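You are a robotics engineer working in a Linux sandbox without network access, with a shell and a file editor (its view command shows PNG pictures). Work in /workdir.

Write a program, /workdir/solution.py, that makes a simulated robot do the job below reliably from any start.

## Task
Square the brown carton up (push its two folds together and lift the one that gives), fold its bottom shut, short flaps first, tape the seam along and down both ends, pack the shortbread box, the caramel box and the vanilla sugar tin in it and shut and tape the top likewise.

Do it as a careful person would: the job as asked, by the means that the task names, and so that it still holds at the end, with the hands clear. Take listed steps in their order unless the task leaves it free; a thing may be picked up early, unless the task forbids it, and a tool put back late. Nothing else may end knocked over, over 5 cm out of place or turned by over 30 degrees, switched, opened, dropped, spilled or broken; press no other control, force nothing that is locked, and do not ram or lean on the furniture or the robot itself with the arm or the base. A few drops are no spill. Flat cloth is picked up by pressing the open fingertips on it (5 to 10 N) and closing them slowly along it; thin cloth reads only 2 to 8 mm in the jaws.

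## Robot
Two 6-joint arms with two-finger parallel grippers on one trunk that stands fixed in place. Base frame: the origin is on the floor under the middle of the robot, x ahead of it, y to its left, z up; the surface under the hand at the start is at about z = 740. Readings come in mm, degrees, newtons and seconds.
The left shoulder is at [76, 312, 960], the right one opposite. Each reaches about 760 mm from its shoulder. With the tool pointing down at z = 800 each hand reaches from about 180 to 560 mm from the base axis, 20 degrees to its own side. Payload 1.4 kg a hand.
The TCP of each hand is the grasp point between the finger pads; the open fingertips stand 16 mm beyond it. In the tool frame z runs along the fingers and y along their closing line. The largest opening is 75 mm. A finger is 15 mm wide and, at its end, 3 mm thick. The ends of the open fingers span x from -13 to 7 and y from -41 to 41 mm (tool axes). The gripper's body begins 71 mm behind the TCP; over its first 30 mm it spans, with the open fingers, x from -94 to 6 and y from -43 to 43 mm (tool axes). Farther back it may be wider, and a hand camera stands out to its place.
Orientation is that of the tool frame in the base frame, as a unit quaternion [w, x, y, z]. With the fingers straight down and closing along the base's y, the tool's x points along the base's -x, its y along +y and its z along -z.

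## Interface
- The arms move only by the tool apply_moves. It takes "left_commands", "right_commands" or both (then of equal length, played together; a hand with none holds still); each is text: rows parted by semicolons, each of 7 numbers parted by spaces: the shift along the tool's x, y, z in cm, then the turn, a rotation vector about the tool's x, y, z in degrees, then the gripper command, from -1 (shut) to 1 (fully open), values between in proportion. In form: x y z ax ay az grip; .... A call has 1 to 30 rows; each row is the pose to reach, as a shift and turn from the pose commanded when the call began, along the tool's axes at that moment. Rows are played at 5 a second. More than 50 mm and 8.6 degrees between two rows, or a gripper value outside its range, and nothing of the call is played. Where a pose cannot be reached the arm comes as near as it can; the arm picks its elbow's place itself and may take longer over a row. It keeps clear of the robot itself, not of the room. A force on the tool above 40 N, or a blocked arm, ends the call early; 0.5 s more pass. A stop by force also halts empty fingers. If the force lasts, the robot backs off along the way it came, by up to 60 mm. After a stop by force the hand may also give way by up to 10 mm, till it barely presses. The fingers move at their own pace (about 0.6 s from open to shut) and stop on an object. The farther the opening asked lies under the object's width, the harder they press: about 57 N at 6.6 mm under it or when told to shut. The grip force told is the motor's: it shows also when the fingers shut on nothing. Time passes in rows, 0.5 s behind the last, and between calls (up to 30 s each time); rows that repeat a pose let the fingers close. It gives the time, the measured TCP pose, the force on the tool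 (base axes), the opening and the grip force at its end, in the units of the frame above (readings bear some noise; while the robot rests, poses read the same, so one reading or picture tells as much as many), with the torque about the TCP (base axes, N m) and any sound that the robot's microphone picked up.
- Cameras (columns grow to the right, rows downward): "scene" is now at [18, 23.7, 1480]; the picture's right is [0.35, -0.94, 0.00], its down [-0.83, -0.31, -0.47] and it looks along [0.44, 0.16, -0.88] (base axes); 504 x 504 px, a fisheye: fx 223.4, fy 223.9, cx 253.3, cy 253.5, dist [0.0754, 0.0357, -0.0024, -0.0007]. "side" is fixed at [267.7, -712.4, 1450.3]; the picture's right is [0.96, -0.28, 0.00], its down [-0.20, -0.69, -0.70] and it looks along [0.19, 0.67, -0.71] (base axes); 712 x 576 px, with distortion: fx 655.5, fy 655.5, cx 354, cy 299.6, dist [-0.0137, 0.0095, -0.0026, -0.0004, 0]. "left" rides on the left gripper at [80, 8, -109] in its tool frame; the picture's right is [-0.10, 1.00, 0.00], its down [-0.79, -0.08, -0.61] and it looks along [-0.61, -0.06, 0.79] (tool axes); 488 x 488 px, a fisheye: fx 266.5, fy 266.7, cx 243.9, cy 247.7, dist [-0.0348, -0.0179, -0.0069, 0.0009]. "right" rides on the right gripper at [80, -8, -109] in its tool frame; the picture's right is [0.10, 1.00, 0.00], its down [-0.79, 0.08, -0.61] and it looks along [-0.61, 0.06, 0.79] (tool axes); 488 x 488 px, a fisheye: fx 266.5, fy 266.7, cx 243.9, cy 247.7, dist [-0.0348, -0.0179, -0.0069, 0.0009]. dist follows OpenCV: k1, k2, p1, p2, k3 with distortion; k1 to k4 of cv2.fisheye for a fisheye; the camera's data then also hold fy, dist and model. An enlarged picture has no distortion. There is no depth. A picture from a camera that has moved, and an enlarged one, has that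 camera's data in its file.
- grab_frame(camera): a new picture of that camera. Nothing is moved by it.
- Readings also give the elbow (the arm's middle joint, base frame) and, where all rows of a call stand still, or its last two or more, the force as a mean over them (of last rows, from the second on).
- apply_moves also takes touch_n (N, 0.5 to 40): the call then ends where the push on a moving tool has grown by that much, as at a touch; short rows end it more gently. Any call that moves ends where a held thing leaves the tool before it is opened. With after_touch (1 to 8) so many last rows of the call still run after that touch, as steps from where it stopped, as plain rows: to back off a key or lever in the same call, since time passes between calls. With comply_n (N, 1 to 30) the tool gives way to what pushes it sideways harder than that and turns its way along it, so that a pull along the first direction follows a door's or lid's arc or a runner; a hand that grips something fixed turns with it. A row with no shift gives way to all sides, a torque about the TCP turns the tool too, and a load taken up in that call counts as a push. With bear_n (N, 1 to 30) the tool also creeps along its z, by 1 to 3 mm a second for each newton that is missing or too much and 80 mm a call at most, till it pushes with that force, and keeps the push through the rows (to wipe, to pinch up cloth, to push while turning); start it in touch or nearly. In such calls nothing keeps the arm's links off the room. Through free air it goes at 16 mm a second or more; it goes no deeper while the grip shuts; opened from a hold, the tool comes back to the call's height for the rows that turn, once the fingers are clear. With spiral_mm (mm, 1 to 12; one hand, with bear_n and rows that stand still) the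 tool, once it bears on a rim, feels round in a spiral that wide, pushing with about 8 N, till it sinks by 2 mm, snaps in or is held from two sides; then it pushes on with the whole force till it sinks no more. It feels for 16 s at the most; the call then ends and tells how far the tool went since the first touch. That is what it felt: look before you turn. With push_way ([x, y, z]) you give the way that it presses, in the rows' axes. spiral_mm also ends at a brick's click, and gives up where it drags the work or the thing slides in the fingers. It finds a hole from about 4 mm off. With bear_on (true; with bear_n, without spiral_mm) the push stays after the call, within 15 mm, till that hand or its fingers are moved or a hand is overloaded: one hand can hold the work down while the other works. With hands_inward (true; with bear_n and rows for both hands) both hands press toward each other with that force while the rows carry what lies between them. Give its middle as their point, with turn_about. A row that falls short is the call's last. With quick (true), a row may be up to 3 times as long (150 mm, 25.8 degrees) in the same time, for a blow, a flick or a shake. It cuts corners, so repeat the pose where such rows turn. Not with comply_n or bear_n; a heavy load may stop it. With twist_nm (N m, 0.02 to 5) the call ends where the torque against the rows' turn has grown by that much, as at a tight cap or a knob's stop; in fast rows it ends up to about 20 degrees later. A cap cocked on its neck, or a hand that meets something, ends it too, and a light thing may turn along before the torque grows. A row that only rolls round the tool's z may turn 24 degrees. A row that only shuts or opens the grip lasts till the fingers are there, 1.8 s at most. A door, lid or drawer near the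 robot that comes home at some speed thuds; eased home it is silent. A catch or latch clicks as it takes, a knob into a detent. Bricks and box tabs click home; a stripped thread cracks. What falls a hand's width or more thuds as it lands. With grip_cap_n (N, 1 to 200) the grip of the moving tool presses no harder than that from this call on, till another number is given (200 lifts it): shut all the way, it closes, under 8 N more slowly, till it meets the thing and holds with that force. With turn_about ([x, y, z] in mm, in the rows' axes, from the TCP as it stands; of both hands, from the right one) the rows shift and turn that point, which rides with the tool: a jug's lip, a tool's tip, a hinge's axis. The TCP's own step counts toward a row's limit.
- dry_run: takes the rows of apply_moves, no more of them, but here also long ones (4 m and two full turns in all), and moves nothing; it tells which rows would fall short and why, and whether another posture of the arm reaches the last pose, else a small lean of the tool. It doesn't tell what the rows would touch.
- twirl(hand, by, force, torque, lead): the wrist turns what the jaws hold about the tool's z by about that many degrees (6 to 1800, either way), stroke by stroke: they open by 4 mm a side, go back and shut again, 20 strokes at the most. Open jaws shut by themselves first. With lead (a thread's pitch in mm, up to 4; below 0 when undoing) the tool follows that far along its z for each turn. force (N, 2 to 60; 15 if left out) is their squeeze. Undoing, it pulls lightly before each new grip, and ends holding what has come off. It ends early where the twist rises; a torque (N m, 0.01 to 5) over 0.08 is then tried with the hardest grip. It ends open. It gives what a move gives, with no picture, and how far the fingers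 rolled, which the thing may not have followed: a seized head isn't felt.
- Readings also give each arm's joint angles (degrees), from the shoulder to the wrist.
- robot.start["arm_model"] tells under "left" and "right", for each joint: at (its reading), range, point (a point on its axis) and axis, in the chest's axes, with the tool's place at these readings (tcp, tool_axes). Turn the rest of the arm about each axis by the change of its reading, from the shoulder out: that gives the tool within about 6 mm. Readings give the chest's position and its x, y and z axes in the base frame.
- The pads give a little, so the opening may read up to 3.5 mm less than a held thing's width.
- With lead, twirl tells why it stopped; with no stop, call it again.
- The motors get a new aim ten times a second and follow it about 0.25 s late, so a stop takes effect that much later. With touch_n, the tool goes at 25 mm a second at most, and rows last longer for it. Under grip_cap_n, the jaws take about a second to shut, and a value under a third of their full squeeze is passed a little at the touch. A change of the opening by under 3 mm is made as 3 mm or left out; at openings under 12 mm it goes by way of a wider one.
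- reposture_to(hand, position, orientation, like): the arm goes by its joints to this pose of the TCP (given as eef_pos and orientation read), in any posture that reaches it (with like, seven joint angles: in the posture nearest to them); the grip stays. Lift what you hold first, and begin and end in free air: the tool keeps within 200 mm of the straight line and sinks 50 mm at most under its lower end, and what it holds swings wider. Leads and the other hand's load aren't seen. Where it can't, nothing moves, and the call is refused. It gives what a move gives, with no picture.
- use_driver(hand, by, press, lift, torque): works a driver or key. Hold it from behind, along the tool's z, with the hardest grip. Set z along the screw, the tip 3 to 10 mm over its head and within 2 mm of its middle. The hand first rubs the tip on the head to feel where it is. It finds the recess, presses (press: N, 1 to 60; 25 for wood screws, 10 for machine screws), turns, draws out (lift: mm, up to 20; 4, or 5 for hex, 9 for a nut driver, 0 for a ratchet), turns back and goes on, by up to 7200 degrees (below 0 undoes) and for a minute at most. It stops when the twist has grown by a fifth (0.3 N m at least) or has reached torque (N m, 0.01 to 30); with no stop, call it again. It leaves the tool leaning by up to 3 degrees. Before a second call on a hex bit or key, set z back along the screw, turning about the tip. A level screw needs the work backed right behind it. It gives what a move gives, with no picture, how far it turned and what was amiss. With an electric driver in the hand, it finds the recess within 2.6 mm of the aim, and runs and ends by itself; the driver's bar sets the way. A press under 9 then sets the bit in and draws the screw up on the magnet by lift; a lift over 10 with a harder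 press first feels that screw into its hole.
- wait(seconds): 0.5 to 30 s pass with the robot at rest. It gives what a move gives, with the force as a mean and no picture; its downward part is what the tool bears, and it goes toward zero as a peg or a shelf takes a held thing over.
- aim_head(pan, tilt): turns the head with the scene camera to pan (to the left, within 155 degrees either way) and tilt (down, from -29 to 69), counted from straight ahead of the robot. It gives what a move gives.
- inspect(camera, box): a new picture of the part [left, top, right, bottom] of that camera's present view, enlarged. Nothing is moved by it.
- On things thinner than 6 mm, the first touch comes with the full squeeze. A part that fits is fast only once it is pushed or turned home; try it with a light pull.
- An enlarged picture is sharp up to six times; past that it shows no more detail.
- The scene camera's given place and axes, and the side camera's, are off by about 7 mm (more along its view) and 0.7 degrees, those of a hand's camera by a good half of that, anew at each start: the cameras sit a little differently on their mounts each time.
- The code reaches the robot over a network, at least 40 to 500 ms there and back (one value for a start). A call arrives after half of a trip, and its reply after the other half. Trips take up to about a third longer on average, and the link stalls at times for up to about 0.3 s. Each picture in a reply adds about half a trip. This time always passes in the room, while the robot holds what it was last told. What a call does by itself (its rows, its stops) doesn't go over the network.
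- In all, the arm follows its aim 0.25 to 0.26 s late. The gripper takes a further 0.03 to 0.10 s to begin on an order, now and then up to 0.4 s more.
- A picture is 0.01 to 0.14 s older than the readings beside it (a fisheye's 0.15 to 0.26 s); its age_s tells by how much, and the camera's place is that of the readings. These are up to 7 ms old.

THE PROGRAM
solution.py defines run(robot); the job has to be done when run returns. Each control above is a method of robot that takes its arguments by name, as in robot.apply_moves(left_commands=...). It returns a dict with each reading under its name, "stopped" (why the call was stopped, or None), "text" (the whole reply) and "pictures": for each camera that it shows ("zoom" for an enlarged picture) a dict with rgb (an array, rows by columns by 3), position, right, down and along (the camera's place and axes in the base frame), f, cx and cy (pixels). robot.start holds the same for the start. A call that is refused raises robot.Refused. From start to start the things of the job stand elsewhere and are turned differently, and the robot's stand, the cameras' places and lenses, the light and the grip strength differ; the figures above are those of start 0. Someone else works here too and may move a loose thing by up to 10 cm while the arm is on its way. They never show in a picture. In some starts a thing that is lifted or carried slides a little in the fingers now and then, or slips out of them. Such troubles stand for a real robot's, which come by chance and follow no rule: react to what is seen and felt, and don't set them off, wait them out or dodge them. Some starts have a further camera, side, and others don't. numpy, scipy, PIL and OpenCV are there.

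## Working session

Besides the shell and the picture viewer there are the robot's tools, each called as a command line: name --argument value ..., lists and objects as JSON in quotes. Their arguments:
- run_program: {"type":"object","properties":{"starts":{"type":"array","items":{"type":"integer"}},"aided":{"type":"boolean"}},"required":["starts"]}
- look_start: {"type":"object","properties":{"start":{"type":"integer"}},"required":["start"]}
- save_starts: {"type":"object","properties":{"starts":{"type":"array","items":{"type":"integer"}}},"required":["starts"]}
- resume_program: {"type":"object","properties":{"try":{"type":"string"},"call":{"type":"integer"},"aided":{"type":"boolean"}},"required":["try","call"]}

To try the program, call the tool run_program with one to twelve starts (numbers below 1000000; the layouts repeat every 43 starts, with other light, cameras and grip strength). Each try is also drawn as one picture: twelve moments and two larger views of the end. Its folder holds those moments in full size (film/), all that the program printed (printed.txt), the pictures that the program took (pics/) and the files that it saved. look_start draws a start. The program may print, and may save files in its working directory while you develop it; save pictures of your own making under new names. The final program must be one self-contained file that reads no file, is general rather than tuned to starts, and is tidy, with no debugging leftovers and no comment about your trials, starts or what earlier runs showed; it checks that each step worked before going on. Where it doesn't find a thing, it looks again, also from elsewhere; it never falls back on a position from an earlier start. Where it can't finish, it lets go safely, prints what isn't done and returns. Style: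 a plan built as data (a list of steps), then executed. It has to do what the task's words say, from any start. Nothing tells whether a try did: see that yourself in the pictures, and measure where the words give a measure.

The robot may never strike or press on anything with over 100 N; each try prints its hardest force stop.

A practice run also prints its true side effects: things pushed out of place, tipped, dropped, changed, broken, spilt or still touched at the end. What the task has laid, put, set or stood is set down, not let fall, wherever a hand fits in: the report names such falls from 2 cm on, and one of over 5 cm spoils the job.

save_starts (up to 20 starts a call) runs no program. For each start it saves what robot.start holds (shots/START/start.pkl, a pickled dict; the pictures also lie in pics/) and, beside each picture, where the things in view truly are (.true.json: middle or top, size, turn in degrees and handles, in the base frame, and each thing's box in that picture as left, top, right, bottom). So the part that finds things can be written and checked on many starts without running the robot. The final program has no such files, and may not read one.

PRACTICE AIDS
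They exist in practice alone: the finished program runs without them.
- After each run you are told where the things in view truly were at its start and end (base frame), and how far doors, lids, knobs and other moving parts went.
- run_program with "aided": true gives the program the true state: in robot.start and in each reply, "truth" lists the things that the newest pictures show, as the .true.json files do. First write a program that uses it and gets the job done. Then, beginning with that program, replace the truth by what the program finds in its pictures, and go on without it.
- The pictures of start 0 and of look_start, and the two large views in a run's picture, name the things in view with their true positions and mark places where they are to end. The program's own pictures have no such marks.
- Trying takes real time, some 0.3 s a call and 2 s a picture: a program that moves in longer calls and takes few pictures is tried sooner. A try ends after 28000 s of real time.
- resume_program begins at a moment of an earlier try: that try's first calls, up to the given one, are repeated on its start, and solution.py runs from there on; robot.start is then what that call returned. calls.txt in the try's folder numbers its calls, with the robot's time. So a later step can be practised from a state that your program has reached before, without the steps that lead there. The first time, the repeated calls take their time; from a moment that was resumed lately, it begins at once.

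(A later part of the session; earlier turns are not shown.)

```bash
cd /workdir/dev; cat job.py
```

```text
# ---------------------------------------------------------------- the steps

class Job:
    """The steps of the job. Each can be begun anew after it went wrong, and checks its outcome."""

    def __init__(self, robot):
        self.rig = Rig(robot)
        self.bench = Bench(self.rig)
        self.planner = Planner(self.bench)
        self.held, self.gun_home, self.attempt = dict.fromkeys(HANDS), None, 0

    def calibrate(self):
        self.bench.calibrate()

    def survey(self):
        self.bench.survey()

    def approach(self, plan):
        """Takes hands to where their strokes on the carton begin, and anew if it has been moved meanwhile."""
        for attempt in range(4):
            planned, strokes = self.bench.carton, plan(self.bench.carton)
            for hand, keys in strokes.items():
                self.rig.travel(hand, poses_of(keys)[0])
            if np.all(np.array(planned.gap(self.bench.find_carton())) < (5, 3)):
                return strokes
        raise Trouble("the carton does not stay in its place")

    def hover(self, hand, pose, grip, look):
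        """Takes a hand over a thing and looks from there, until the thing lies where the hand expects it."""
        for attempt in range(4):
            self.rig.travel(hand, reaching(pose * grip)[0])
            expected, pose = pose, look()
            if np.all(np.array(expected.gap(pose)) < (12, 8)):
                return pose
        raise Trouble("the thing does not stay in its place")

    def hold(self, hand, name=None, grip=None, balls=np.zeros((0, 4)), load=None):
        """Notes what a hand holds, if anything."""
        self.held[hand], self.rig.carried[hand], self.rig.load[hand] = name and (name, grip), balls, load

    # Squaring the carton up

    def make_room(self):
        """Slides the flat carton to where a finger fits beside each of its folds."""
        rig, bench, planner = self.rig, self.bench, self.planner
        for attempt in range(3):
            flat = bench.carton
            goal = planner.flat_place(flat)
            if goal is flat:
                return
            how = planner.best(product((0, 30), (20, 10, 0)), lambda *how: planner.both(drag_strokes(flat, goal, *how)))[1]
            rig.move(self.approach(lambda flat: drag_strokes(flat, goal, *how)), step=6)
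            bench.expect(bench.form._replace(pose=goal))
            bench.aside(*HANDS)
            bench.find_carton(30)

    def plant(self, hand, how):
        """Sets a fingertip on the table beside a fold; it is there when it stands lower than on the carton."""
        def touch(gap):
            rig.go(hand, rig.sent[hand].moved(max(0, TABLE + 25 - rig.tip(hand)[2]) * Z),
                   beside_fold(flat, hand, gap, 22, *how), step=12)
            rig.go(hand, Key(beside_fold(flat, hand, gap, -4, *how), -4 * Z), step=6, hold=1)
            return rig.tip(hand)[2]

        rig, flat = self.rig, self.bench.carton
        top = touch(-25)
        for gap in (8, 13, 4, 19, 0):
            level = touch(gap)
            print('   plant',hand,gap,'%.1f %.1f'%(top,level))
            if level < top - 3.5:
                return rig.correct(hand, (TABLE - level) * Z)
        raise Trouble("no room for a finger beside the carton's %s fold" % hand)

    def squeeze(self):
        """Pushes the flat carton's folds together and lifts the one that gives."""
        def plan(flat):
            hows.append(self.planner.squeezing(flat)[1])
            return squeeze_strokes(flat, *hows[-1], lead=LEAD + 12 * self.attempt)

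        rig, bench, hows = self.rig, self.bench, []
        if bench.form.skew > 15:
            return
        rig.set_jaws(0, *HANDS)
        self.make_room()
        strokes = self.approach(plan)
        for hand in HANDS:
            self.plant(hand, hows[-1])
        flat = bench.form
        bench.expect(*(flat._replace(skew=skew) for skew in (42, 2, 18, 24, 30, 36, 48, 54, 60)))
        for stage in range(1, 7):
            rig.move({hand: keys[stage:stage + 1] for hand, keys in strokes.items()}, step=8)
            left, right = (flat.pose.local(rig.tip(hand)) for hand in HANDS)
            print('   sq',stage,fm(left),fm(right),fm(rig.force('left')@flat.pose.R),fm(rig.force('right')@flat.pose.R))
            if left[1] - right[1] < 352 or left[2] > 7:
                raise Trouble("a finger has slipped off its fold")
        rig.move({hand: keys[7:] for hand, keys in strokes.items()}, step=9)
        bench.aside(*HANDS)
        bench.find_carton()
        if bench.form.skew < 15:
            raise Trouble("the carton has stayed flat")

    def square(self):
        """Tips the leaning walls over until they stay upright."""
        def plan(tube):
            hows.append(self.planner.overturning(tube, bench.form.skew)[1])
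            return overturn_strokes(tube, bench.form.skew, *hows[-1])[0]

        rig, bench, hows = self.rig, self.bench, []
        for attempt in range(2):
            if bench.form.skew >= 82:
                return
            rig.set_jaws(0, *HANDS)
            strokes, leaning = self.approach(plan), bench.form
            _, away, over = overturn_strokes(leaning.pose, leaning.skew, *hows[-1])
            slid = leaning.pose.along(0, -hows[-1][0], 0)
            bench.expect(*(Form(slid, leaning.size, skew) for skew in (90, 30, 38, 46, 54, 62, *range(70, 112, 4))))
            rig.move(strokes, step=9)
            rig.go("left", away, away.pose.moved(130 * Z + 60 * Y))
            rig.go("right", *over[:2], step=7)
            rig.call("wait", seconds=15)
            rig.go("right", *over[2:], step=9)
            bench.aside(*HANDS)
            bench.find_carton(30)
        if not 74 <= bench.form.skew <= 106:
            raise Trouble("the carton is not square")

    # Turning and moving the carton

    def stand_up(self, height):
        """Raises the lying carton by its upper flap and stands it, with that end up, where it is needed."""
        def plan(lying):
            ease, (place, hand, grip, bend, sag) = planner.raising(lying, height, goal)
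            if ease < -5:
                raise Trouble("the carton's flap is out of reach")
            places.append(place)
            rig.set_jaws(PINCH_OPENING, hand)
            return {hand: pinch_stroke(raising(lying, place, height, bend, sag), 3, grip)}

        rig, bench, planner, places = self.rig, self.bench, self.planner, []
        if not bench.form.flaps:
            goal = planner.sealing_place(TALL) if height == TALL else planner.packing_place(list(GOODS))
            (hand, keys), = self.approach(plan).items()
            lying = bench.form
            standing = Form(places[-1], height, lying.skew, (0, 0, 0, -8))
            rig.go(hand, *keys[1:3], step=10)
            rig.set_jaws(0, hand)
            rig.go(hand, keys[3], step=7, hold=3)
            if not 0.5 < rig.opening(hand) < 7:
                raise Trouble("the flap is not between the fingers")
            bench.expect(standing, lying)
            rig.go(hand, *keys[4:-1], step=12)
            rig.grip(hand, 30)
            rig.go(hand, keys[-1], step=12)
            bench.expect(*(standing._replace(skew=skew) for skew in (range(74, 103, 4) if height == TALL else [90])))
            bench.aside(hand)
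            bench.find_carton(30, 15)
        for side in range(4):
            bench.measure_flap(side, range(-30, 16, 2))
        print('   flaps',bench.form.flaps,bench.form.skew)

    def clamp(self, path_from, *outcomes):
        """Clamps the standing carton's ends between the hands and takes it along a path."""
        def plan(carton):
            path = path_from(carton)
            ease, hows = self.planner.clamping(path)
            if ease < 0:
                raise Trouble("the carton's ends are out of reach")
            return {hand: clamp_stroke(hand, path, *hows[hand]) for hand in HANDS}

        self.rig.set_jaws(0, *HANDS)
        strokes = self.approach(plan)
        self.bench.expect(*outcomes)
        self.rig.move(strokes, step=8)
        self.bench.aside(*HANDS)
        self.bench.find_carton(35, 12)

    def shift(self, ease, better):
        """Slides the standing carton to a better place, unless a step is easy enough where it is."""
        bench = self.bench
        for attempt in range(3):
            if ease(bench.carton) >= 7:
                return
            goal = better()
            if np.all(np.array(goal.gap(bench.carton)) < (8, 2)):
                break
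            self.clamp(lambda carton: sliding(carton, goal), bench.form._replace(pose=goal))
        if ease(bench.carton) < -2:
            raise Trouble("the carton is out of reach")

    def lay_down(self):
        """Rolls the carton over so that its open end faces the robot."""
        bench, planner = self.bench, self.planner
        if bench.form.flaps:
            place, follow = planner.rolling(ground(bench.carton), planner.packing_place(list(GOODS)))[1]
            self.clamp(lambda carton: rolling(ground(carton), place, follow), Form(place, TALL + CARD, 90), bench.form)
        if bench.form.flaps:
            raise Trouble("the carton has not rolled over")

    # Folding

    def fold(self, side):
        """Folds a flap in, and again if it springs back too far."""
        def plan(carton):
            hand, *how = planner.folding(carton, side)[1]
            rig.set_jaws(0, hand)
            return {hand: fold_stroke(carton, side, min(bench.form.flaps[side], 50), *how)}

        rig, bench, planner = self.rig, self.bench, self.planner
        usual = (85, 47)[side % 2]
        for attempt in range(2):
            if bench.form.flaps[side] >= usual - 10:
                return
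            self.shift(lambda carton: planner.folding(carton, side, 7)[0], lambda: planner.sealing_place(bench.form.size))
            (hand, keys), = self.approach(plan).items()
            folded = with_flaps(bench.form, usual, side)
            bench.expect(folded, bench.form, with_flaps(folded, usual / 2, side))
            rig.go(hand, keys[1], step=7)
            rig.go(hand, keys[2], step=8)
            rig.go(hand, *keys[3:], step=6)
            if side % 2 == 0:
                rig.call("wait", seconds=20)
            rig.go(hand, *poses_of(keys[7:3:-1]), keys[4].pose.moved(45 * Z), step=12)
            bench.expect(*(folded._replace(skew=skew) for skew in {folded.skew, (folded.skew + 90) / 2, 90}))
            bench.aside(hand)
            bench.find_carton()
            print('   rest',bench.measure_flap(side, range(-12, 112, 3)),bench.form.skew); state()
        if bench.form.flaps[side] < usual - 20:
            raise Trouble("the flap does not stay down")

    # The tape gun

    def hold_gun(self, grip):
        self.hold("right", "gun", grip, gun_balls(grip)[0], (GUN_WEIGHT, grip.local(GUN_CENTRE)))

    def take_gun(self, grip):
        """Takes the gun by its handle and lifts it."""
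        rig, bench = self.rig, self.bench
        rig.set_jaws(55, "right")
        gun = self.hover("right", bench.gun, grip, lambda: bench.find_gun(hand="right"))
        self.gun_home = self.gun_home or gun
        rig.go("right", *reaching(gun * grip), step=12, hold=1)
        if not 15 < rig.grip("right", 0, 5, grip_cap_n=200) < 30:
            raise Trouble("the tape gun's handle is not between the fingers")
        del bench.boxes["gun"]
        self.hold_gun(grip)
        rig.go("right", rig.sent["right"].moved(40 * Z), step=10)

    def measure_grip(self):
        """Sees how the gun sits in the hand by now."""
        if self.rig.opening("right") < 10:
            raise Trouble("the tape gun has slipped out")
        score, grip = true_grip(Edges(self.rig.glance("right")), self.rig.pose("right"), self.held["right"][1])
        print('    grip %.2f moved %s'%(score,fm(grip.gap(self.held["right"][1]))))
        if score > 0.3:
            self.hold_gun(grip)
        return self.held["right"][1]

    def lay_gun(self, place):
        rig = self.rig
        rig.travel("right", (place * self.held["right"][1]).moved(45 * Z))
        pose = place * self.measure_grip()
        rig.go("right", pose.moved(25 * Z), pose.moved(6 * Z), step=6)
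        self.hold("right")
        self.bench.note_gun(place)
        rig.go("right", pose, step=3, hold=1)
        rig.grip("right", 55)
        rig.go("right", reaching(pose)[0], step=12)

    def move_gun(self, place):
        self.take_gun(*self.planner.gun_moving(self.bench.gun, place)[1])
        self.lay_gun(place)

    def return_gun(self):
        for attempt in range(3):
            if np.all(np.array(self.bench.find_gun().gap(self.gun_home)) < (25, 15)):
                return
            self.move_gun(self.gun_home)
            self.bench.aside("right", wide=True)
        raise Trouble("the tape gun is not back in its place")

    # Taping

    def roll(self, places, step=5):
        """Takes the gun's roller through some places. Tells how often tape was heard to come off the roll."""
        self.rig.heard.clear()
        self.rig.go("right", *tape_stroke(self.bench.carton, self.held["right"][1], places), step=step)
        print('   roll',places[-1],''.join(w[0] for w in self.rig.heard),roller(self))
        return self.rig.heard.count("rip")

    def start_tape(self, lean):
        """Holds the long flaps down, and runs tape up the right end and on to them."""
        def plan(carton):
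            ease, how = self.planner.taping(carton, 10, [lean])
            if ease < -3:
                raise Trouble("the carton is out of the gun's reach")
            hows.append(how)
            return {"right": tape_stroke(carton, self.held["right"][1], up_the_end(0)), "left": hold_stroke(carton, *how[1])}

        rig, bench, hows = self.rig, self.bench, []
        rig.set_jaws(56, "left")
        holding, unsealed = self.approach(plan)["left"], bench.form
        for key, opening in zip(holding[1:], (56, 44, 30, 24)):
            rig.set_jaws(opening, "left")
            rig.go("left", key, step=6)
        show(rig,'hold',['left'])
        self.measure_grip()
        if not any(self.roll(up_the_end(push)) for push in (5, 7, 9)):
            raise Trouble("the tape does not stick to the right end")
        self.roll(ON_TO_THE_TOP)
        bench.expect(with_flaps(unsealed, 90, 0, 1, 2, 3), unsealed)
        rig.go("left", holding[-1].pose, holding[-2].pose.moved(8 * Z), holding[0].pose.moved(75 * bench.carton.R[:, 0]), step=10)
        rig.set_jaws(PIN_OPENING, "left")
        bench.aside("left", wide=True)
        return pin_stroke(bench.carton, *hows[-1][2])

    def end_tape(self, pinning):
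        """Runs the tape on along the seam, pins the carton, runs the tape down the left end and cuts it."""
        rig = self.rig
        self.measure_grip()
        self.roll(ALONG_THE_SEAM)
        rig.travel("left", pinning[0].pose)
        rig.go("left", *pinning[1:], step=7)
        self.measure_grip()
        self.roll(OVER_THE_EDGE)
        for push in (7, 9):
            self.roll(down_the_end(push)[:2])
            if self.roll(down_the_end(push)[2:]):
                break
        for slant in (57, 68):
            self.roll(cutting(slant))
            if "snap" in rig.heard:
                break
        self.roll(OFF_THE_END, 12)
        rig.go("left", *pinning[1::-1], step=10)
        self.bench.aside("left", wide=True)

    def sealed(self):
        """Whether, in the last picture, both long flaps lie shut and tape runs down the left end."""
        return min(self.bench.measure_flap(side, range(30, 96, 3)) for side in (1, 3)) > 80 and self.bench.end_is_taped()

    def tape(self):
        bench, planner = self.bench, self.planner
        if self.attempt and self.sealed():
            return
        self.shift(lambda carton: planner.taping(carton, 10)[0], lambda: planner.sealing_place(bench.form.size))
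        lean = planner.taping(bench.carton, 10)[1][0]
        (place,) = planner.parking(bench.find_gun(), gun_grip(lean))[1]
        if np.any(np.array(place.gap(bench.gun)) > 1):
            self.move_gun(place)
        self.take_gun(gun_grip(lean))
        self.end_tape(self.start_tape(lean))
        self.lay_gun(bench.gun)
        bench.aside("right", wide=True)
        bench.find_carton(30, 15)
        if not self.sealed():
            raise Trouble("the tape does not hold the flaps shut down to the left end")

    # Packing

    def pick(self, hand, name, how):
        """Takes one of the goods and lifts it."""
        rig, bench = self.rig, self.bench
        pose, half = bench.boxes[name]
        grip, seated = (goods_grip(2 * half, PACKING[name][0], *how[:n]) for n in (4, 2))
        rig.set_jaws(75, hand)
        pose = self.hover(hand, pose, grip, lambda: bench.refind_goods(name, hand))
        rig.go(hand, *reaching(pose * grip), step=10, hold=1)
        rig.grip(hand, 0, 7, grip_cap_n=GOODS_SQUEEZE)
        self.hold(hand, name, seated, goods_balls(2 * half, seated), (GOODS_WEIGHT, seated.local((0, 0, 0))))
        bench.boxes[name] = Pose(), half
        rig.go(hand, rig.sent[hand].moved(35 * Z), step=8)
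        show(rig,'picked',[hand])
        if not -6 < rig.opening(hand) - 2 * half[1] < 5:
            raise Trouble("the %s is not between the fingers" % name)

    def release(self, hand, keys):
        """Sets down what a hand holds by the last keys of a stroke, and opens the fingers just enough."""
        rig = self.rig
        rig.go(hand, *keys[:-1], step=7)
        rig.load[hand] = None
        rig.go(hand, keys[-1], step=3, hold=1)
        show(rig,'down',[hand])
        self.hold(hand)
        rig.grip(hand, rig.opening(hand) + 12, grip_cap_n=200)

    def set_down(self, hand, place, grip):
        name, pose = self.held[hand][0], place * grip
        self.rig.travel(hand, pose.moved(45 * Z))
        self.release(hand, [pose.moved(8 * Z), pose, Key(pose, -3 * Z)])
        self.bench.boxes[name] = place, self.bench.boxes[name][1]
        self.rig.set_jaws(75, hand)
        self.rig.go(hand, reaching(pose)[0], step=12)

    def relay(self, name):
        """The left hand brings one of the goods within the right one's reach."""
        bench, planner = self.bench, self.planner
        place, half = bench.boxes[name]
        ease, how = planner.picking("left", name, place)
        further, spot = planner.relaying(name, how[1])
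        print('   picking %.0f'%ease,how)
        if min(ease, further) < 0:
            raise Trouble("the %s is out of reach" % name)
        self.pick("left", name, how)
        self.set_down("left", spot[0], goods_grip(2 * half, PACKING[name][0], spot[1], how[1]))
        bench.aside("left", wide=True)

    def pack(self, name):
        def plan(carton):
            ease, keys = planner.packing(carton, name)
            if ease < -2:
                raise Trouble("the carton is out of reach")
            return {"right": keys}

        rig, bench, planner = self.rig, self.bench, self.planner
        if name in bench.fallen:
            self.approach(plan)
            if bench.in_carton(name):
                return bench.aside("right")
            bench.aside("right", wide=True)
        bench.find_goods(name)
        self.shift(lambda carton: planner.filling(carton, [name]) + 3, lambda: planner.packing_place([name]))
        if planner.picking("right", name, bench.boxes[name][0])[0] < 5:
            self.relay(name)
        self.pick("right", name, planner.picking("right", name, bench.boxes[name][0])[1])
        keys = self.approach(plan)["right"]
        rig.go("right", *keys[1:3], step=10)
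        self.release("right", keys[3:])
        rig.go("right", *keys[-3::-1], step=10)
        if not bench.in_carton(name):
            bench.fallen.add(name)
            raise Trouble("the %s is not seen in the carton" % name)
        bench.aside("right")
        bench.find_carton()

    # After a step went wrong

    def back_off(self, hand):
        """Takes the force off a hand, lets go of a flap, and draws the hand back and up out of the carton's way."""
        rig, bench = self.rig, self.bench
        if self.held[hand] and rig.grip(hand, 0, 7) < 10:
            name = self.held[hand][0]
            bench.fallen.add(name)
            if name in GOODS:
                bench.boxes[name] = flat_pose(*rig.tip(hand)[:2], TABLE, 0), bench.boxes[name][1]
            self.hold(hand)
        rig.play({hand: [rig.sent[hand].blend(rig.pose(hand), k / 8) for k in range(1, 9)]})
        if not self.held[hand]:
            rig.grip(hand, rig.opening(hand) + 12, grip_cap_n=200)
        for shift in (-30 * rig.sent[hand].R[:, 2], *[40 * Z] * 5):
            if clearance(rig.arm(hand), bench.boxes.values())[0] > 20 or margin(hand, rig.sent[hand].moved(shift)) < 0:
                break
            rig.go(hand, rig.sent[hand].moved(shift), step=10)

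    def put_away(self, hand):
        """Lays down whatever a hand still holds."""
        name, grip = self.held[hand]
        if name == "gun":
            return self.lay_gun(self.bench.gun)
        ease, (place,) = self.planner.best(zip(self.planner.free_spots(name)), lambda place: self.planner.ease(
            hand, reaching(place * grip), 75, ignore=[name]), 5)
        self.set_down(hand, place, grip)

    def recover(self):
        """Frees the hands, takes them away, and looks at the carton and the gun anew."""
        for hand in HANDS:
            self.back_off(hand)
        for hand in HANDS:
            if self.held[hand]:
                self.put_away(hand)
            self.bench.aside(hand, wide=True)
        if "low" not in self.bench.boxes:
            self.bench.find_carton(60, 25)
            if "gun" not in self.bench.boxes:
                self.bench.find_gun(self.rig.look())

    def finish(self):
        self.bench.aside(*HANDS, wide=True)


# ---------------------------------------------------------------- the plan

def closing(end):
    return [("fold the %s's left short flap" % end, Job.fold, 0),
            ("fold the %s's right short flap" % end, Job.fold, 2),
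            ("fold the %s's near long flap" % end, Job.fold, 1),
            ("fold the %s's far long flap" % end, Job.fold, 3),
            ("tape the %s along and down both ends" % end, Job.tape)]


PLAN = [("calibrate the arms and cameras", Job.calibrate),
        ("find the things", Job.survey),
        ("push the carton's folds together", Job.squeeze),
        ("square the carton up", Job.square),
        ("stand it bottom up", Job.stand_up, TALL),
        *closing("bottom"),
        ("roll it on to its side", Job.lay_down),
        ("stand it on its bottom", Job.stand_up, SHORT),
        *[("pack the %s" % name, Job.pack, name) for name in GOODS],
        *closing("top"),
        ("put the tape gun back", Job.return_gun),
        ("take the hands clear", Job.finish)]
ATTEMPTS = 4
```

```bash
cd /workdir/dev; ./pr.sh 92_0 3 9 | cut -c1-220; cat lib.py pr.sh
```

```text
/workdir/runs/092_start0
== 3 square the carton up [0] call 106 t 215 cpu 60
  plan overturning ('13', (65, 0, 15))
  see carton (434 -98 -4) sc 0.45 sk42 lying err (-1.1 2.8 0.2)
  see carton (433 -159 -4) sc 0.52 sk90 lying err (-0.8 2.2 -0.1)
== 4 stand it bottom up [0] call 117 t 265 cpu 69
  plan sealing_place [450.0 -150.0 916.5 | x -0.64 0.77 0.00]
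  plan raising ('12', ([450.0 -150.0 916.5 | x -0.64 0.77 0.00], 'left', (1, -50, 20.0), 40, 0))
  see carton (433 -160 -4) sc 0.45 sk90 lying err (-1.4 1.4 0.1)
  see carton (446 -144 131) sc 0.36 sk82  err (0.2 3.2 0.4)
   flaps (0, -2, 0, -8) 82
== 5 fold the bottom's left short flap [0] call 127 t 297 cpu 75
  plan folding ('15', ('right', 0, -15, 22))
  plan folding ('15', ('right', 0, -15, 22))
  see carton (446 -144 131) sc 0.32 sk82  err (0.9 3.2 0.4)
  see carton (435 -129 131) sc 0.40 sk86  err (-1.1 0.6 0.7)
   rest 87 86.0
 <> c(376 -178 866) y-49 t90 bb=-8 lb=85 lw=87 
== 6 fold the bottom's right short flap [0] call 136 t 343 cpu 79
  plan folding ('14', ('right', -15, 15, 22))
  plan folding ('14', ('right', -15, 15, 22))
  see carton (436 -130 131) sc 0.36 sk86  err (0.2 0.0 0.7)
  see carton (449 -144 130) sc 0.41 sk88  err (1.6 0.4 0.2)
   rest 84 88.0
 <> c(386 -191 866) y-50 t90 bb=-8 lb=85 rb=81 lw=87 
== 7 fold the bottom's near long flap [0] call 145 t 392 cpu 84
  plan folding ('15', ('left', 0, 45, 22))
  plan folding ('15', ('left', 0, 45, 22))
  see carton (448 -143 130) sc 0.39 sk88  err (1.0 1.0 0.2)
  see carton (494 -108 137) sc 0.35 (retry 0.14) sk88  err (-0.7 1.0 0.4)
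   rest 24 88.0
 <> c(440 -163 866) y-43 t90 bb=-9 fb=26 lb=88 rb=81 lw=87 
  plan folding ('15', ('left', 0, 45, 22))
  plan folding ('15', ('left', 0, 45, 22))
  see carton (495 -109 137) sc 0.32 sk88  err (0.7 0.4 0.2)
  see carton (516 -90 133) sc 0.30 sk90  err (-1.3 1.5 1.4)
   rest 36 90
 <> c(461 -144 866) y-49 t90 bb=-9 fb=35 lb=85 rb=88 lw=92 
== 8 fold the bottom's far long flap [0] call 164 t 463 cpu 100
  plan folding ('15', ('right', 60, 0, 22))
  plan folding ('15', ('right', 75, 0, 22))
  see carton (517 -91 131) sc 0.32 sk90  err (-0.1 0.3 0.0)
  see carton (486 -115 132) sc 0.32 (retry 0.14) sk90  err (-0.5 1.4 0.9)
   rest 108 90
 <> c(428 -167 866) y-48 t90 bb=29 fb=34 lb=85 rb=86 lw=90 
== 9 tape the bottom along and down both ends [0] call 175 t 501 cpu 108
  plan taping ('3', (15, (50, 0), (180, 72, -55)))
  plan sealing_place [450.0 -150.0 916.5 | x -0.64 0.77 0.00]
  plan clamping ('10', {'right': (0, 35, 75), 'left': (0, 45, 15)})
  see carton (488 -115 132) sc 0.28 sk90  err (1.6 0.6 0.6)
  see carton (451 -151 130) sc 0.33 sk90  err (1.4 0.7 0.4)
  plan taping ('13', (15, (50, 0), (180, 72, -55)))
  plan taping ('13', (15, (50, 0), (180, 72, -55)))
  see tape gun (486 -566 -6) sc 0.74  err (0.5 1.4 0.4)
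  plan parking ('10', ([462.5 -564.9 778.0 | x 0.92 0.40 0.00],))
  see tape gun (493 -568 -7) sc 0.57  err (6.7 -1.3 0.0)
    grip 0.18 moved (19 10)
  see tape gun (456 -566 24) sc 0.64  err (-0.5 -1.2 -0.1)
  plan taping ('13', (15, (50, 0), (180, 72, -55)))
  see carton (450 -150 130) sc 0.30 sk90  err (0.2 1.9 0.6)
hold    L(385 -72 882) F(1 -1 7) o23.5
    grip 0.68 moved (4 0)
   roll (-123, -5, 105, 5, 0)  roller(-93 10 -8) slant 111 F(-3 1 -6)
   roll (-123, -5, 105, 7, 0)  roller(-8 27 17) slant 125 F(-0 -0 -6)
   roll (-123, -5, 105, 9, 0)  roller(18 38 33) slant 131 F(-3 -1 -4)
TROUBLE the tape does not stick to the right end @ ['tape', 'start_tape']
 <> c(292 -97 866) y-52 t90 bb=25 fb=29 lb=85 rb=84 lw=90 
    grip 0.70 moved (0 0)
  see carton (358 -50 129) sc 0.29 (retry 0.13) sk90  err (-0.5 2.3 -0.1)
== 9 tape the bottom along and down both ends [1] call 241 t 684 cpu 139
  plan taping ('-21', None)
  plan sealing_place [450.0 -150.0 916.5 | x -0.64 0.77 0.00]
  plan clamping ('10', {'right': (30, 35, 75), 'left': (0, 45, 15)})
  see carton (357 -50 129) sc 0.28 sk90  err (-1.1 2.3 0.1)
  see carton (448 -148 130) sc 0.34 sk90  err (-0.8 1.8 -0.2)
  plan taping ('14', (15, (50, 0), (180, 72, -55)))
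  plan taping ('14', (15, (50, 0), (180, 72, -55)))
  see tape gun (456 -568 23) sc 0.63  err (-0.5 -0.6 -0.7)
  plan parking ('11', ([456.5 -567.6 778.0 | x 0.92 0.39 0.00],))
  see tape gun (457 -568 23) sc 0.67  err (0.1 -0.6 -0.7)
  plan taping ('14', (15, (50, 0), (180, 72, -55)))
  see carton (448 -148 130) sc 0.32 sk90  err (-0.8 1.8 0.1)
hold    L(383 -67 883) F(1 1 6) o24.4
    grip 0.68 moved (2 1)
   roll (-123, -5, 105, 5, 0)  roller(-52 17 2) slant 118 F(-2 -1 -4)
   roll (-123, -5, 105, 7, 0)  roller(-50 17 3) slant 118 F(-2 1 -5)
   roll (-123, -5, 105, 9, 0)  roller(19 37 33) slant 131 F(-1 -0 -4)
TROUBLE the tape does not stick to the right end @ ['tape', 'start_tape']
 <> c(287 -95 866) y-50 t90 bb=22 fb=35 lb=86 rb=84 lw=89 
    grip 0.70 moved (5 1)
  see carton (352 -41 131) sc 0.32 (retry 0.15) sk90  err (-0.1 2.2 0.9)
== 9 tape the bottom along and down both ends [2] call 294 t 842 cpu 164
  plan taping ('-28', None)
  plan sealing_place [450.0 -150.0 916.5 | x -0.64 0.77 0.00]
  plan clamping ('10', {'right': (30, 35, 75), 'left': (0, 45, 15)})
  see carton (352 -41 131) sc 0.27 sk90  err (-0.1 2.2 0.6)
  see carton (447 -147 129) sc 0.33 sk90  err (-0.9 2.4 0.0)
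  plan taping ('12', (15, (50, 0), (180, 72, -55)))
  plan taping ('12', (15, (50, 0), (180, 72, -55)))
  see tape gun (457 -568 24) sc 0.62  err (-0.9 -0.3 0.0)
  plan parking ('11', ([457.1 -568.3 778.0 | x 0.92 0.40 0.00],))
  see tape gun (458 -569 23) sc 0.68  err (-0.3 -1.1 -0.5)
  plan taping ('12', (15, (50, 0), (180, 72, -55)))
  see carton (447 -147 129) sc 0.33 sk90  err (-0.9 2.4 0.0)
hold    L(362 -45 854) F(0 0 1) o24.4
    grip 0.67 moved (4 1)
   roll (-123, -5, 105, 5, 0)  roller(-39 20 5) slant 120 F(0 -0 -4)
   roll (-123, -5, 105, 7, 0)  roller(-9 29 17) slant 125 F(0 -0 -5)
   roll (-123, -5, 105, 9, 0)  roller(20 39 31) slant 131 F(1 -0 -5)
TROUBLE the tape does not stick to the right end @ ['tape', 'start_tape']
 <> c(290 -95 866) y-51 t90 bb=21 fb=27 lb=85 rb=83 lw=90 
    grip 0.70 moved (2 6)
  see carton (354 -43 131) sc 0.31 (retry 0.13) sk90  err (-1.2 2.3 -0.1)
== 9 tape the bottom along and down both ends [3] call 347 t 998 cpu 187
  plan taping ('-26', None)
  plan sealing_place [450.0 -150.0 916.5 | x -0.64 0.77 0.00]
  plan clamping ('10', {'right': (30, 35, 75), 'left': (0, 45, 15)})
  see carton (354 -43 131) sc 0.26 sk90  err (-1.2 1.7 0.8)
  see carton (448 -148 130) sc 0.32 sk90  err (-0.7 1.2 0.2)
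  plan taping ('11', (15, (50, 0), (0, 60, -55)))
  plan taping ('11', (15, (50, 0), (0, 60, -55)))
  see tape gun (457 -570 23) sc 0.62  err (-0.9 0.1 0.6)
  plan parking ('11', ([457.1 -569.9 778.0 | x 0.92 0.39 0.00],))
  see tape gun (457 -570 22) sc 0.67  err (-0.9 -0.5 -0.2)
  plan taping ('11', (15, (50, 0), (0, 60, -55)))
  see carton (448 -148 130) sc 0.31 sk90  err (-1.3 1.8 0.2)
hold    L(365 -50 858) F(1 -1 3) o24.2
    grip 0.69 moved (3 0)
   roll (-123, -5, 105, 5, 0)  roller(-39 19 6) slant 120 F(-1 -0 -5)
   roll (-123, -5, 105, 7, 0)  roller(-9 27 17) slant 125 F(-0 -1 -5)
   roll (-123, -5, 105, 9, 0)  roller(19 37 33) slant 131 F(-3 -1 -3)
TROUBLE the tape does not stick to the right end @ ['tape', 'start_tape']
 <> c(290 -94 866) y-51 t90 bb=22 fb=27 lb=86 rb=85 lw=89 
    grip 0.71 moved (0 0)
  see carton (353 -45 131) sc 0.30 (retry 0.14) sk90  err (-0.5 1.3 0.4)
GAVE UP
from off import *
import time
DEBUG={}
for f in ['rig.py']+open('/workdir/dev/parts.txt').read().split(): exec(compile(open('/workdir/dev/'+f).read(),f,'exec'))
def calibrated(s):
    D=data(s); x,p,R=pickle.load(open('/workdir/dev/cache/cal%d.pkl'%s,'rb')); fix=Pose(p,R); D['bias']={'left':Bias('left',x[:20]),'right':Bias('right',x[20:40])}
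    def V(d): v=View(d); v.pose=fix*v.pose; return v
    D['scene']=V(D['scene']); D['survey']=[V(v) for v in D['survey']]; D['close']={k:V(v) for k,v in D['close'].items()}
    H=[]
    for h,d,p,R in D['hands']: v=View(d); v.pose=D['bias'][h].camera(Pose(p,R),v.pose); H.append((h,v))
    D['hands']=H; return D
def gunT(D):
    g=D['truth']['red tape gun']; c=vec(*g['centre']); h=vec(*g['handles'][0])-c
    return flat_pose(*c, math.degrees(math.atan2(-h[1],-h[0]))-10.4)
def cartonT(D):
    c=D['truth']['carton']; return flat_pose(c['centre'][0], c['centre'][1], 740, wrap(c['yaw'] + 90, 180))
def draw(v,shape,P,im=None,c=(0,255,0)):
    im=im or Image.fromarray(v.rgb); d=ImageDraw.Draw(im)
    for u in v.project(P.at(shape.seen_from(P.local(v.pose.p))[:,:3])): d.point(tuple(u+.5),fill=c)
    return im
def worlds():
    W=pickle.load(open('/workdir/dev/cache/worlds.pkl','rb'))
    for w in W.values(): w['boxes']={k:(Pose(p,R),h) for k,(p,R,h) in w['boxes'].items()}; w['gun']=Pose(*w['gun']); w['flat']=Pose(*w['flat'])
    return W
def planner(w):
    class B: pass
    b=B(); b.boxes=dict(w['boxes']); b.boxes['gun']=(w['gun'],vec(155,62,29)); b.edge=w['edge']; return Planner(b)
def ckjob(run,name):
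    import base64,io,zlib
    R=eval(open(glob.glob('/workdir/runs/%s/**/ck_%s.txt'%(run,name),recursive=True)[0]).read()); G=globals()
    class U(pickle.Unpickler):
        def persistent_load(self,n): return G[n]
    return U(io.BytesIO(zlib.decompress(base64.b64decode(R['data'])))).load()[2]
def nominal(hand):
    d=pickle.load(open('/workdir/shots/0/start.pkl','rb')); w,x,y,z=d[hand+'_orientation']
    return Pose(d[hand+'_eef_pos'],Rotation.from_quat([x,y,z,w]).as_matrix()).inv()*View(d['pictures'][hand]).pose
def truepic(job,n,k):
    f=glob.glob(rundir(n)+'/pics/%03d_*.png'%k)[0]; v=load(f); cam=f.split('_')[-1][:-4]
    if cam in HANDS:
        read=v.pose*nominal(cam).inv(); v.pose=job.rig.bias[cam].camera(read,v.pose); v.tool=job.rig.bias[cam].true(read)
    else: v.pose=job.rig.head_fix*v.pose
    return v
#!/bin/bash
# pr.sh [N[_start]] [from step] [to step]
d=$(ls -d /workdir/runs/* | sort -t/ -k4 -n | tail -1)
if [ -n "$1" ] && [ "$1" != last ]; then r=${1%_*}; s='*'; [[ $1 == *_* ]] && s=${1#*_}; d=$(ls -d /workdir/runs/$(printf %03d $r)_start$s); fi
for x in $d; do echo $x; awk -v a=${2:-0} -v b=${3:-99} '/^== /{n=$2} n>=a && n<=b' $x/printed.txt | cut -c1-170; done
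```

```bash
cd /workdir/dev; ./pr.sh 92_2 | cut -c1-200 | head -90
```

```text
/workdir/runs/092_start2
== 0 calibrate the arms and cameras [0] call 0 t 0 cpu 0
== 1 find the things [0] call 71 t 149 cpu 44
  goods short [np.float64(0.79)] (532 68 769 86) (535 68 769 85)
  goods caram [np.float64(0.76)] (428 73 766 -91) (430 73 766 90)
  goods vanil [np.float64(0.55)] (323 89 768 94) (325 89 768 94)
  see tape gun (338 -503 4) sc 0.81  err (-4.6 8.7 0.1)
  see goods boa (428 73 -90) sc 0.71  
  see gun board (350 -508 -0) sc 0.50  
  see carton (349 -149 -2) sc 0.70 sk2 lying err (-3.3 -0.4 0.1)
== 2 push the carton's folds together [0] call 84 t 160 cpu 51
  see carton (349 -149 -2) sc 0.71 sk2 lying err (-2.6 -0.4 -0.2)
  see carton (390 -141 -3) sc 0.64 sk2 lying err (-3.5 -0.1 0.4)
  see carton (390 -142 -2) sc 0.69 sk2 lying err (-3.5 -0.7 0.6)
  see carton (390 -141 -3) sc 0.65 sk2 lying err (-2.7 -0.7 0.4)
  see carton (390 -141 -3) sc 0.65 sk2 lying err (-2.7 -0.7 0.4)
   plant left 8 739.3 732.5
   plant right 8 739.0 731.4
   sq 1 (-33 110 1) (-37 -266 -0) (-2 5 5) (-5 -5 10)
   sq 2 (-34 108 1) (-36 -264 0) (-2 10 7) (-2 -10 4)
   sq 3 (-35 106 2) (-29 -262 8) (-0 15 7) (-1 -16 0)
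   sq 4 (-35 106 2) (-27 -260 15) (-2 16 4) (-0 -19 1)
   sq 5 (-35 106 3) (-25 -260 19) (-1 15 4) (-1 -20 -0)
   sq 6 (-35 106 3) (-19 -258 39) (-2 16 8) (1 -19 2)
  see carton (397 -134 -3) sc 0.65 sk2 lying err (-2.9 0.1 0.2)
TROUBLE the carton has stayed flat @ ['squeeze']
 <> c(400 -134 742) y-93 t0 lw=2 
  see carton (397 -135 -3) sc 0.66 sk2 lying err (-2.9 -0.5 0.2)
== 2 push the carton's folds together [1] call 131 t 307 cpu 78
  see carton (397 -135 -3) sc 0.66 sk2 lying err (-2.9 -0.5 0.2)
   plant left 8 746.5 739.7
   plant right 8 746.9 739.7
   sq 1 (-34 108 1) (-33 -267 0) (-2 3 3) (-4 -5 9)
   sq 2 (-34 107 2) (-31 -266 0) (-0 8 3) (1 -10 -0)
   sq 3 (-35 104 3) (-30 -264 7) (-3 15 5) (-1 -15 -1)
   sq 4 (-35 103 3) (-26 -262 15) (-1 17 6) (-0 -21 -0)
   sq 5 (-34 105 3) (-25 -259 20) (-2 19 4) (-0 -22 0)
   sq 6 (-34 105 3) (-23 -259 38) (-0 17 3) (-1 -19 1)
  see carton (407 -125 -3) sc 0.64 sk2 lying err (-2.6 -0.0 0.6)
TROUBLE the carton has stayed flat @ ['squeeze']
 <> c(410 -125 742) y-94 t0 lw=2 
  see carton (407 -126 -3) sc 0.64 sk2 lying err (-3.2 -0.6 0.7)
== 2 push the carton's folds together [2] call 162 t 387 cpu 91
  see carton (410 -126 -4) sc 0.68 sk2 lying err (-0.5 -0.6 0.1)
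  see carton (408 -131 -3) sc 0.65 sk2 lying err (-3.4 -0.5 0.3)
  see carton (408 -131 -3) sc 0.68 sk2 lying err (-3.4 -0.5 0.3)
  see carton (408 -130 -3) sc 0.65 sk2 lying err (-3.4 -0.3 0.3)
  see carton (408 -131 -3) sc 0.67 sk2 lying err (-3.4 -0.9 0.3)
  see carton (408 -131 -3) sc 0.65 sk2 lying err (-3.4 -0.6 0.3)
  see carton (408 -131 -3) sc 0.63 sk2 lying err (-3.4 -0.6 0.3)
   plant left 8 747.7 740.5
   plant right 8 747.9 740.4
   sq 1 (-36 107 1) (-35 -266 0) (-2 4 4) (-6 -4 14)
   sq 2 (-37 105 2) (-34 -265 0) (-2 10 5) (-3 -8 6)
   sq 3 (-36 103 3) (-29 -262 7) (-2 14 6) (-2 -14 0)
   sq 4 (-37 102 3) (-25 -260 14) (-2 20 6) (-0 -19 -1)
   sq 5 (-34 105 4) (-26 -256 20) (-1 19 6) (0 -22 1)
   sq 6 (-34 105 3) (-22 -255 41) (-2 18 6) (0 -18 1)
  see carton (429 -122 -6) sc 0.64 sk2 lying err (-2.4 0.2 0.1)
TROUBLE the carton has stayed flat @ ['squeeze']
 <> c(431 -122 742) y-96 t0 lw=2 
  see carton (428 -122 -6) sc 0.63 sk2 lying err (-2.7 -0.4 0.2)
== 2 push the carton's folds together [3] call 217 t 560 cpu 129
  see carton (430 -122 -6) sc 0.67 sk2 lying err (-0.8 -0.4 -0.2)
  see carton (423 -125 -2) sc 0.66 sk2 lying err (-1.5 -0.4 0.5)
  see carton (423 -125 -2) sc 0.69 sk2 lying err (-1.5 -0.4 0.5)
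  see carton (411 -134 -1) sc 0.64 sk2 lying err (-2.9 0.0 0.5)
  see carton (411 -135 -1) sc 0.64 sk2 lying err (-2.9 -0.8 0.5)
   plant left 8 747.2 740.2
   plant right 8 747.4 740.0
   sq 1 (-36 106 1) (-35 -268 -0) (-4 7 8) (-5 -4 11)
   sq 2 (-36 104 3) (-33 -266 0) (-2 9 6) (-2 -10 4)
   sq 3 (-36 103 4) (-28 -263 8) (1 15 5) (-0 -15 -0)
   sq 4 (-36 102 4) (-26 -260 14) (-1 20 4) (-0 -20 0)
   sq 5 (-35 103 4) (-25 -258 21) (-2 21 4) (1 -22 0)
   sq 6 (-34 105 4) (-25 -256 37) (-2 18 4) (-1 -18 1)
  see carton (432 -127 -4) sc 0.64 sk2 lying err (-3.7 -0.6 0.6)
TROUBLE the carton has stayed flat @ ['squeeze']
 <> c(436 -126 742) y-95 t0 lw=2 
  see carton (432 -127 -4) sc 0.65 sk2 lying err (-3.7 -0.6 0.6)
GAVE UP
```

```bash
cd /workdir/dev; ./pr.sh 92_0 2 2 | cut -c1-200; ls ../runs | tr '\n' ' '; ls ../runs/092_start2; grep -n "" ../runs/092_start2/calls.txt | sed -n 110,132p | cut -c1-150
```

```text
/workdir/runs/092_start0
== 2 push the carton's folds together [0] call 84 t 153 cpu 52
  see carton (428 -101 -2) sc 0.47 sk2 lying err (-2.3 -1.8 0.1)
   plant left 8 743.0 736.2
   plant right 8 744.8 737.4
   sq 1 (-2 108 0) (-6 -266 0) (-3 3 3) (0 -4 5)
   sq 2 (-3 107 1) (-6 -264 1) (-1 10 6) (0 -11 1)
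   sq 3 (-3 104 2) (-5 -262 7) (-1 13 5) (-1 -14 -1)
   sq 4 (-1 106 3) (-2 -257 14) (2 16 5) (-0 -18 3)
   sq 5 (-1 106 3) (-2 -256 20) (-2 16 3) (1 -20 -0)
   sq 6 (-1 106 3) (-1 -252 39) (0 19 6) (-1 -18 2)
  see carton (434 -99 -4) sc 0.48 sk42 lying err (-1.1 2.2 0.2)
002_start1 003_start1 004_start14 005_start14 006_start1 007_start0 008_start0 009_start0 010_start0 011_start0 012_start0 013_start0 014_start0 015_start0 016_start0 017_start14 018_start14 019_start14 020_start14 021_start14 022_start14 023_start14 024_start14 025_start14 026_start14 027_start14 028_start14 029_start14 030_start14 031_start14 032_start14 033_start14 034_start14 035_start14 036_start14 037_start14 038_start14 039_start14 040_start14 041_start14 042_start14 043_start14 044_start14 045_start14 046_start14 047_start14 048_start14 049_start14 050_start14 051_start14 052_start8 053_start10 053_start14 053_start3 054_start0 054_start1 054_start13 054_start14 054_start16 054_start19 054_start2 054_start4 054_start5 054_start6 054_start7 054_start9 055_start2 056_start13 056_start2 057_start2 058_start2 059_start2 060_start2 061_start2 062_start2 063_start2 064_start2 065_start0 065_start2 066_start0 067_start0 068_start0 069_start0 070_start0 071_start0 072_start0 073_start0 074_start0 075_start0 076_start0 077_start0 078_start0 079_start0 080_start0 081_start0 082_start0 083_start0 084_start0 085_start0 086_start0 087_start0 088_start0 089_start0 090_start0 091_start0 092_start0 092_start2 calls.txt
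ck_1.txt
ck_2.txt
film
film.png
pics
printed.txt
solution.py
110:110 255.8 s apply_moves
111:111 257.9 s apply_moves
112:112 259.7 s apply_moves
113:113 261.4 s apply_moves
114:114 263.3 s apply_moves
115:115 264.6 s apply_moves
116:116 265.5 s apply_moves
117:117 266.8 s apply_moves
118:118 273.5 s apply_moves
119:119 277.8 s apply_moves
120:120 283.7 s apply_moves
121:121 286.7 s apply_moves
122:122 286.9 s inspect
123:123 290.6 s apply_moves
124:124 292.3 s apply_moves
125:125 293.6 s apply_moves
126:126 295.9 s apply_moves
127:127 297.6 s apply_moves
128:128 298.9 s apply_moves
129:129 302.9 s apply_moves
130:130 307.0 s apply_moves
131:131 307.2 s inspect
132:132 315.7 s apply_moves
```

```bash
cd /workdir/runs; for d in 05[0-9]_start* 06[0-9]_start*; do if grep -q "lw=" $d/printed.txt 2>/dev/null && grep -q -i "sq\|squeez" $d/printed.txt; then echo "## $d"; grep -i -m 12 "sq \|squeez\|   sq" $d/printed.txt | cut -c1-140; fi; done | head -120
```

```text
## 060_start2
 <squeezed 42> c(8 2 2) y-94 t0 lw=40 
ck squeezed 117
## 063_start2
## 065_start0
 <squeezed 42> c(434 -100 742) y-93 t0 lw=40 
## 065_start2
    job.make_room(); job.squeeze(); state('squeezed %d'%b.skew); job.square(); state('square %d'%b.skew); ck(job,'square')
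  File "solution.py", line 1568, in squeeze
```

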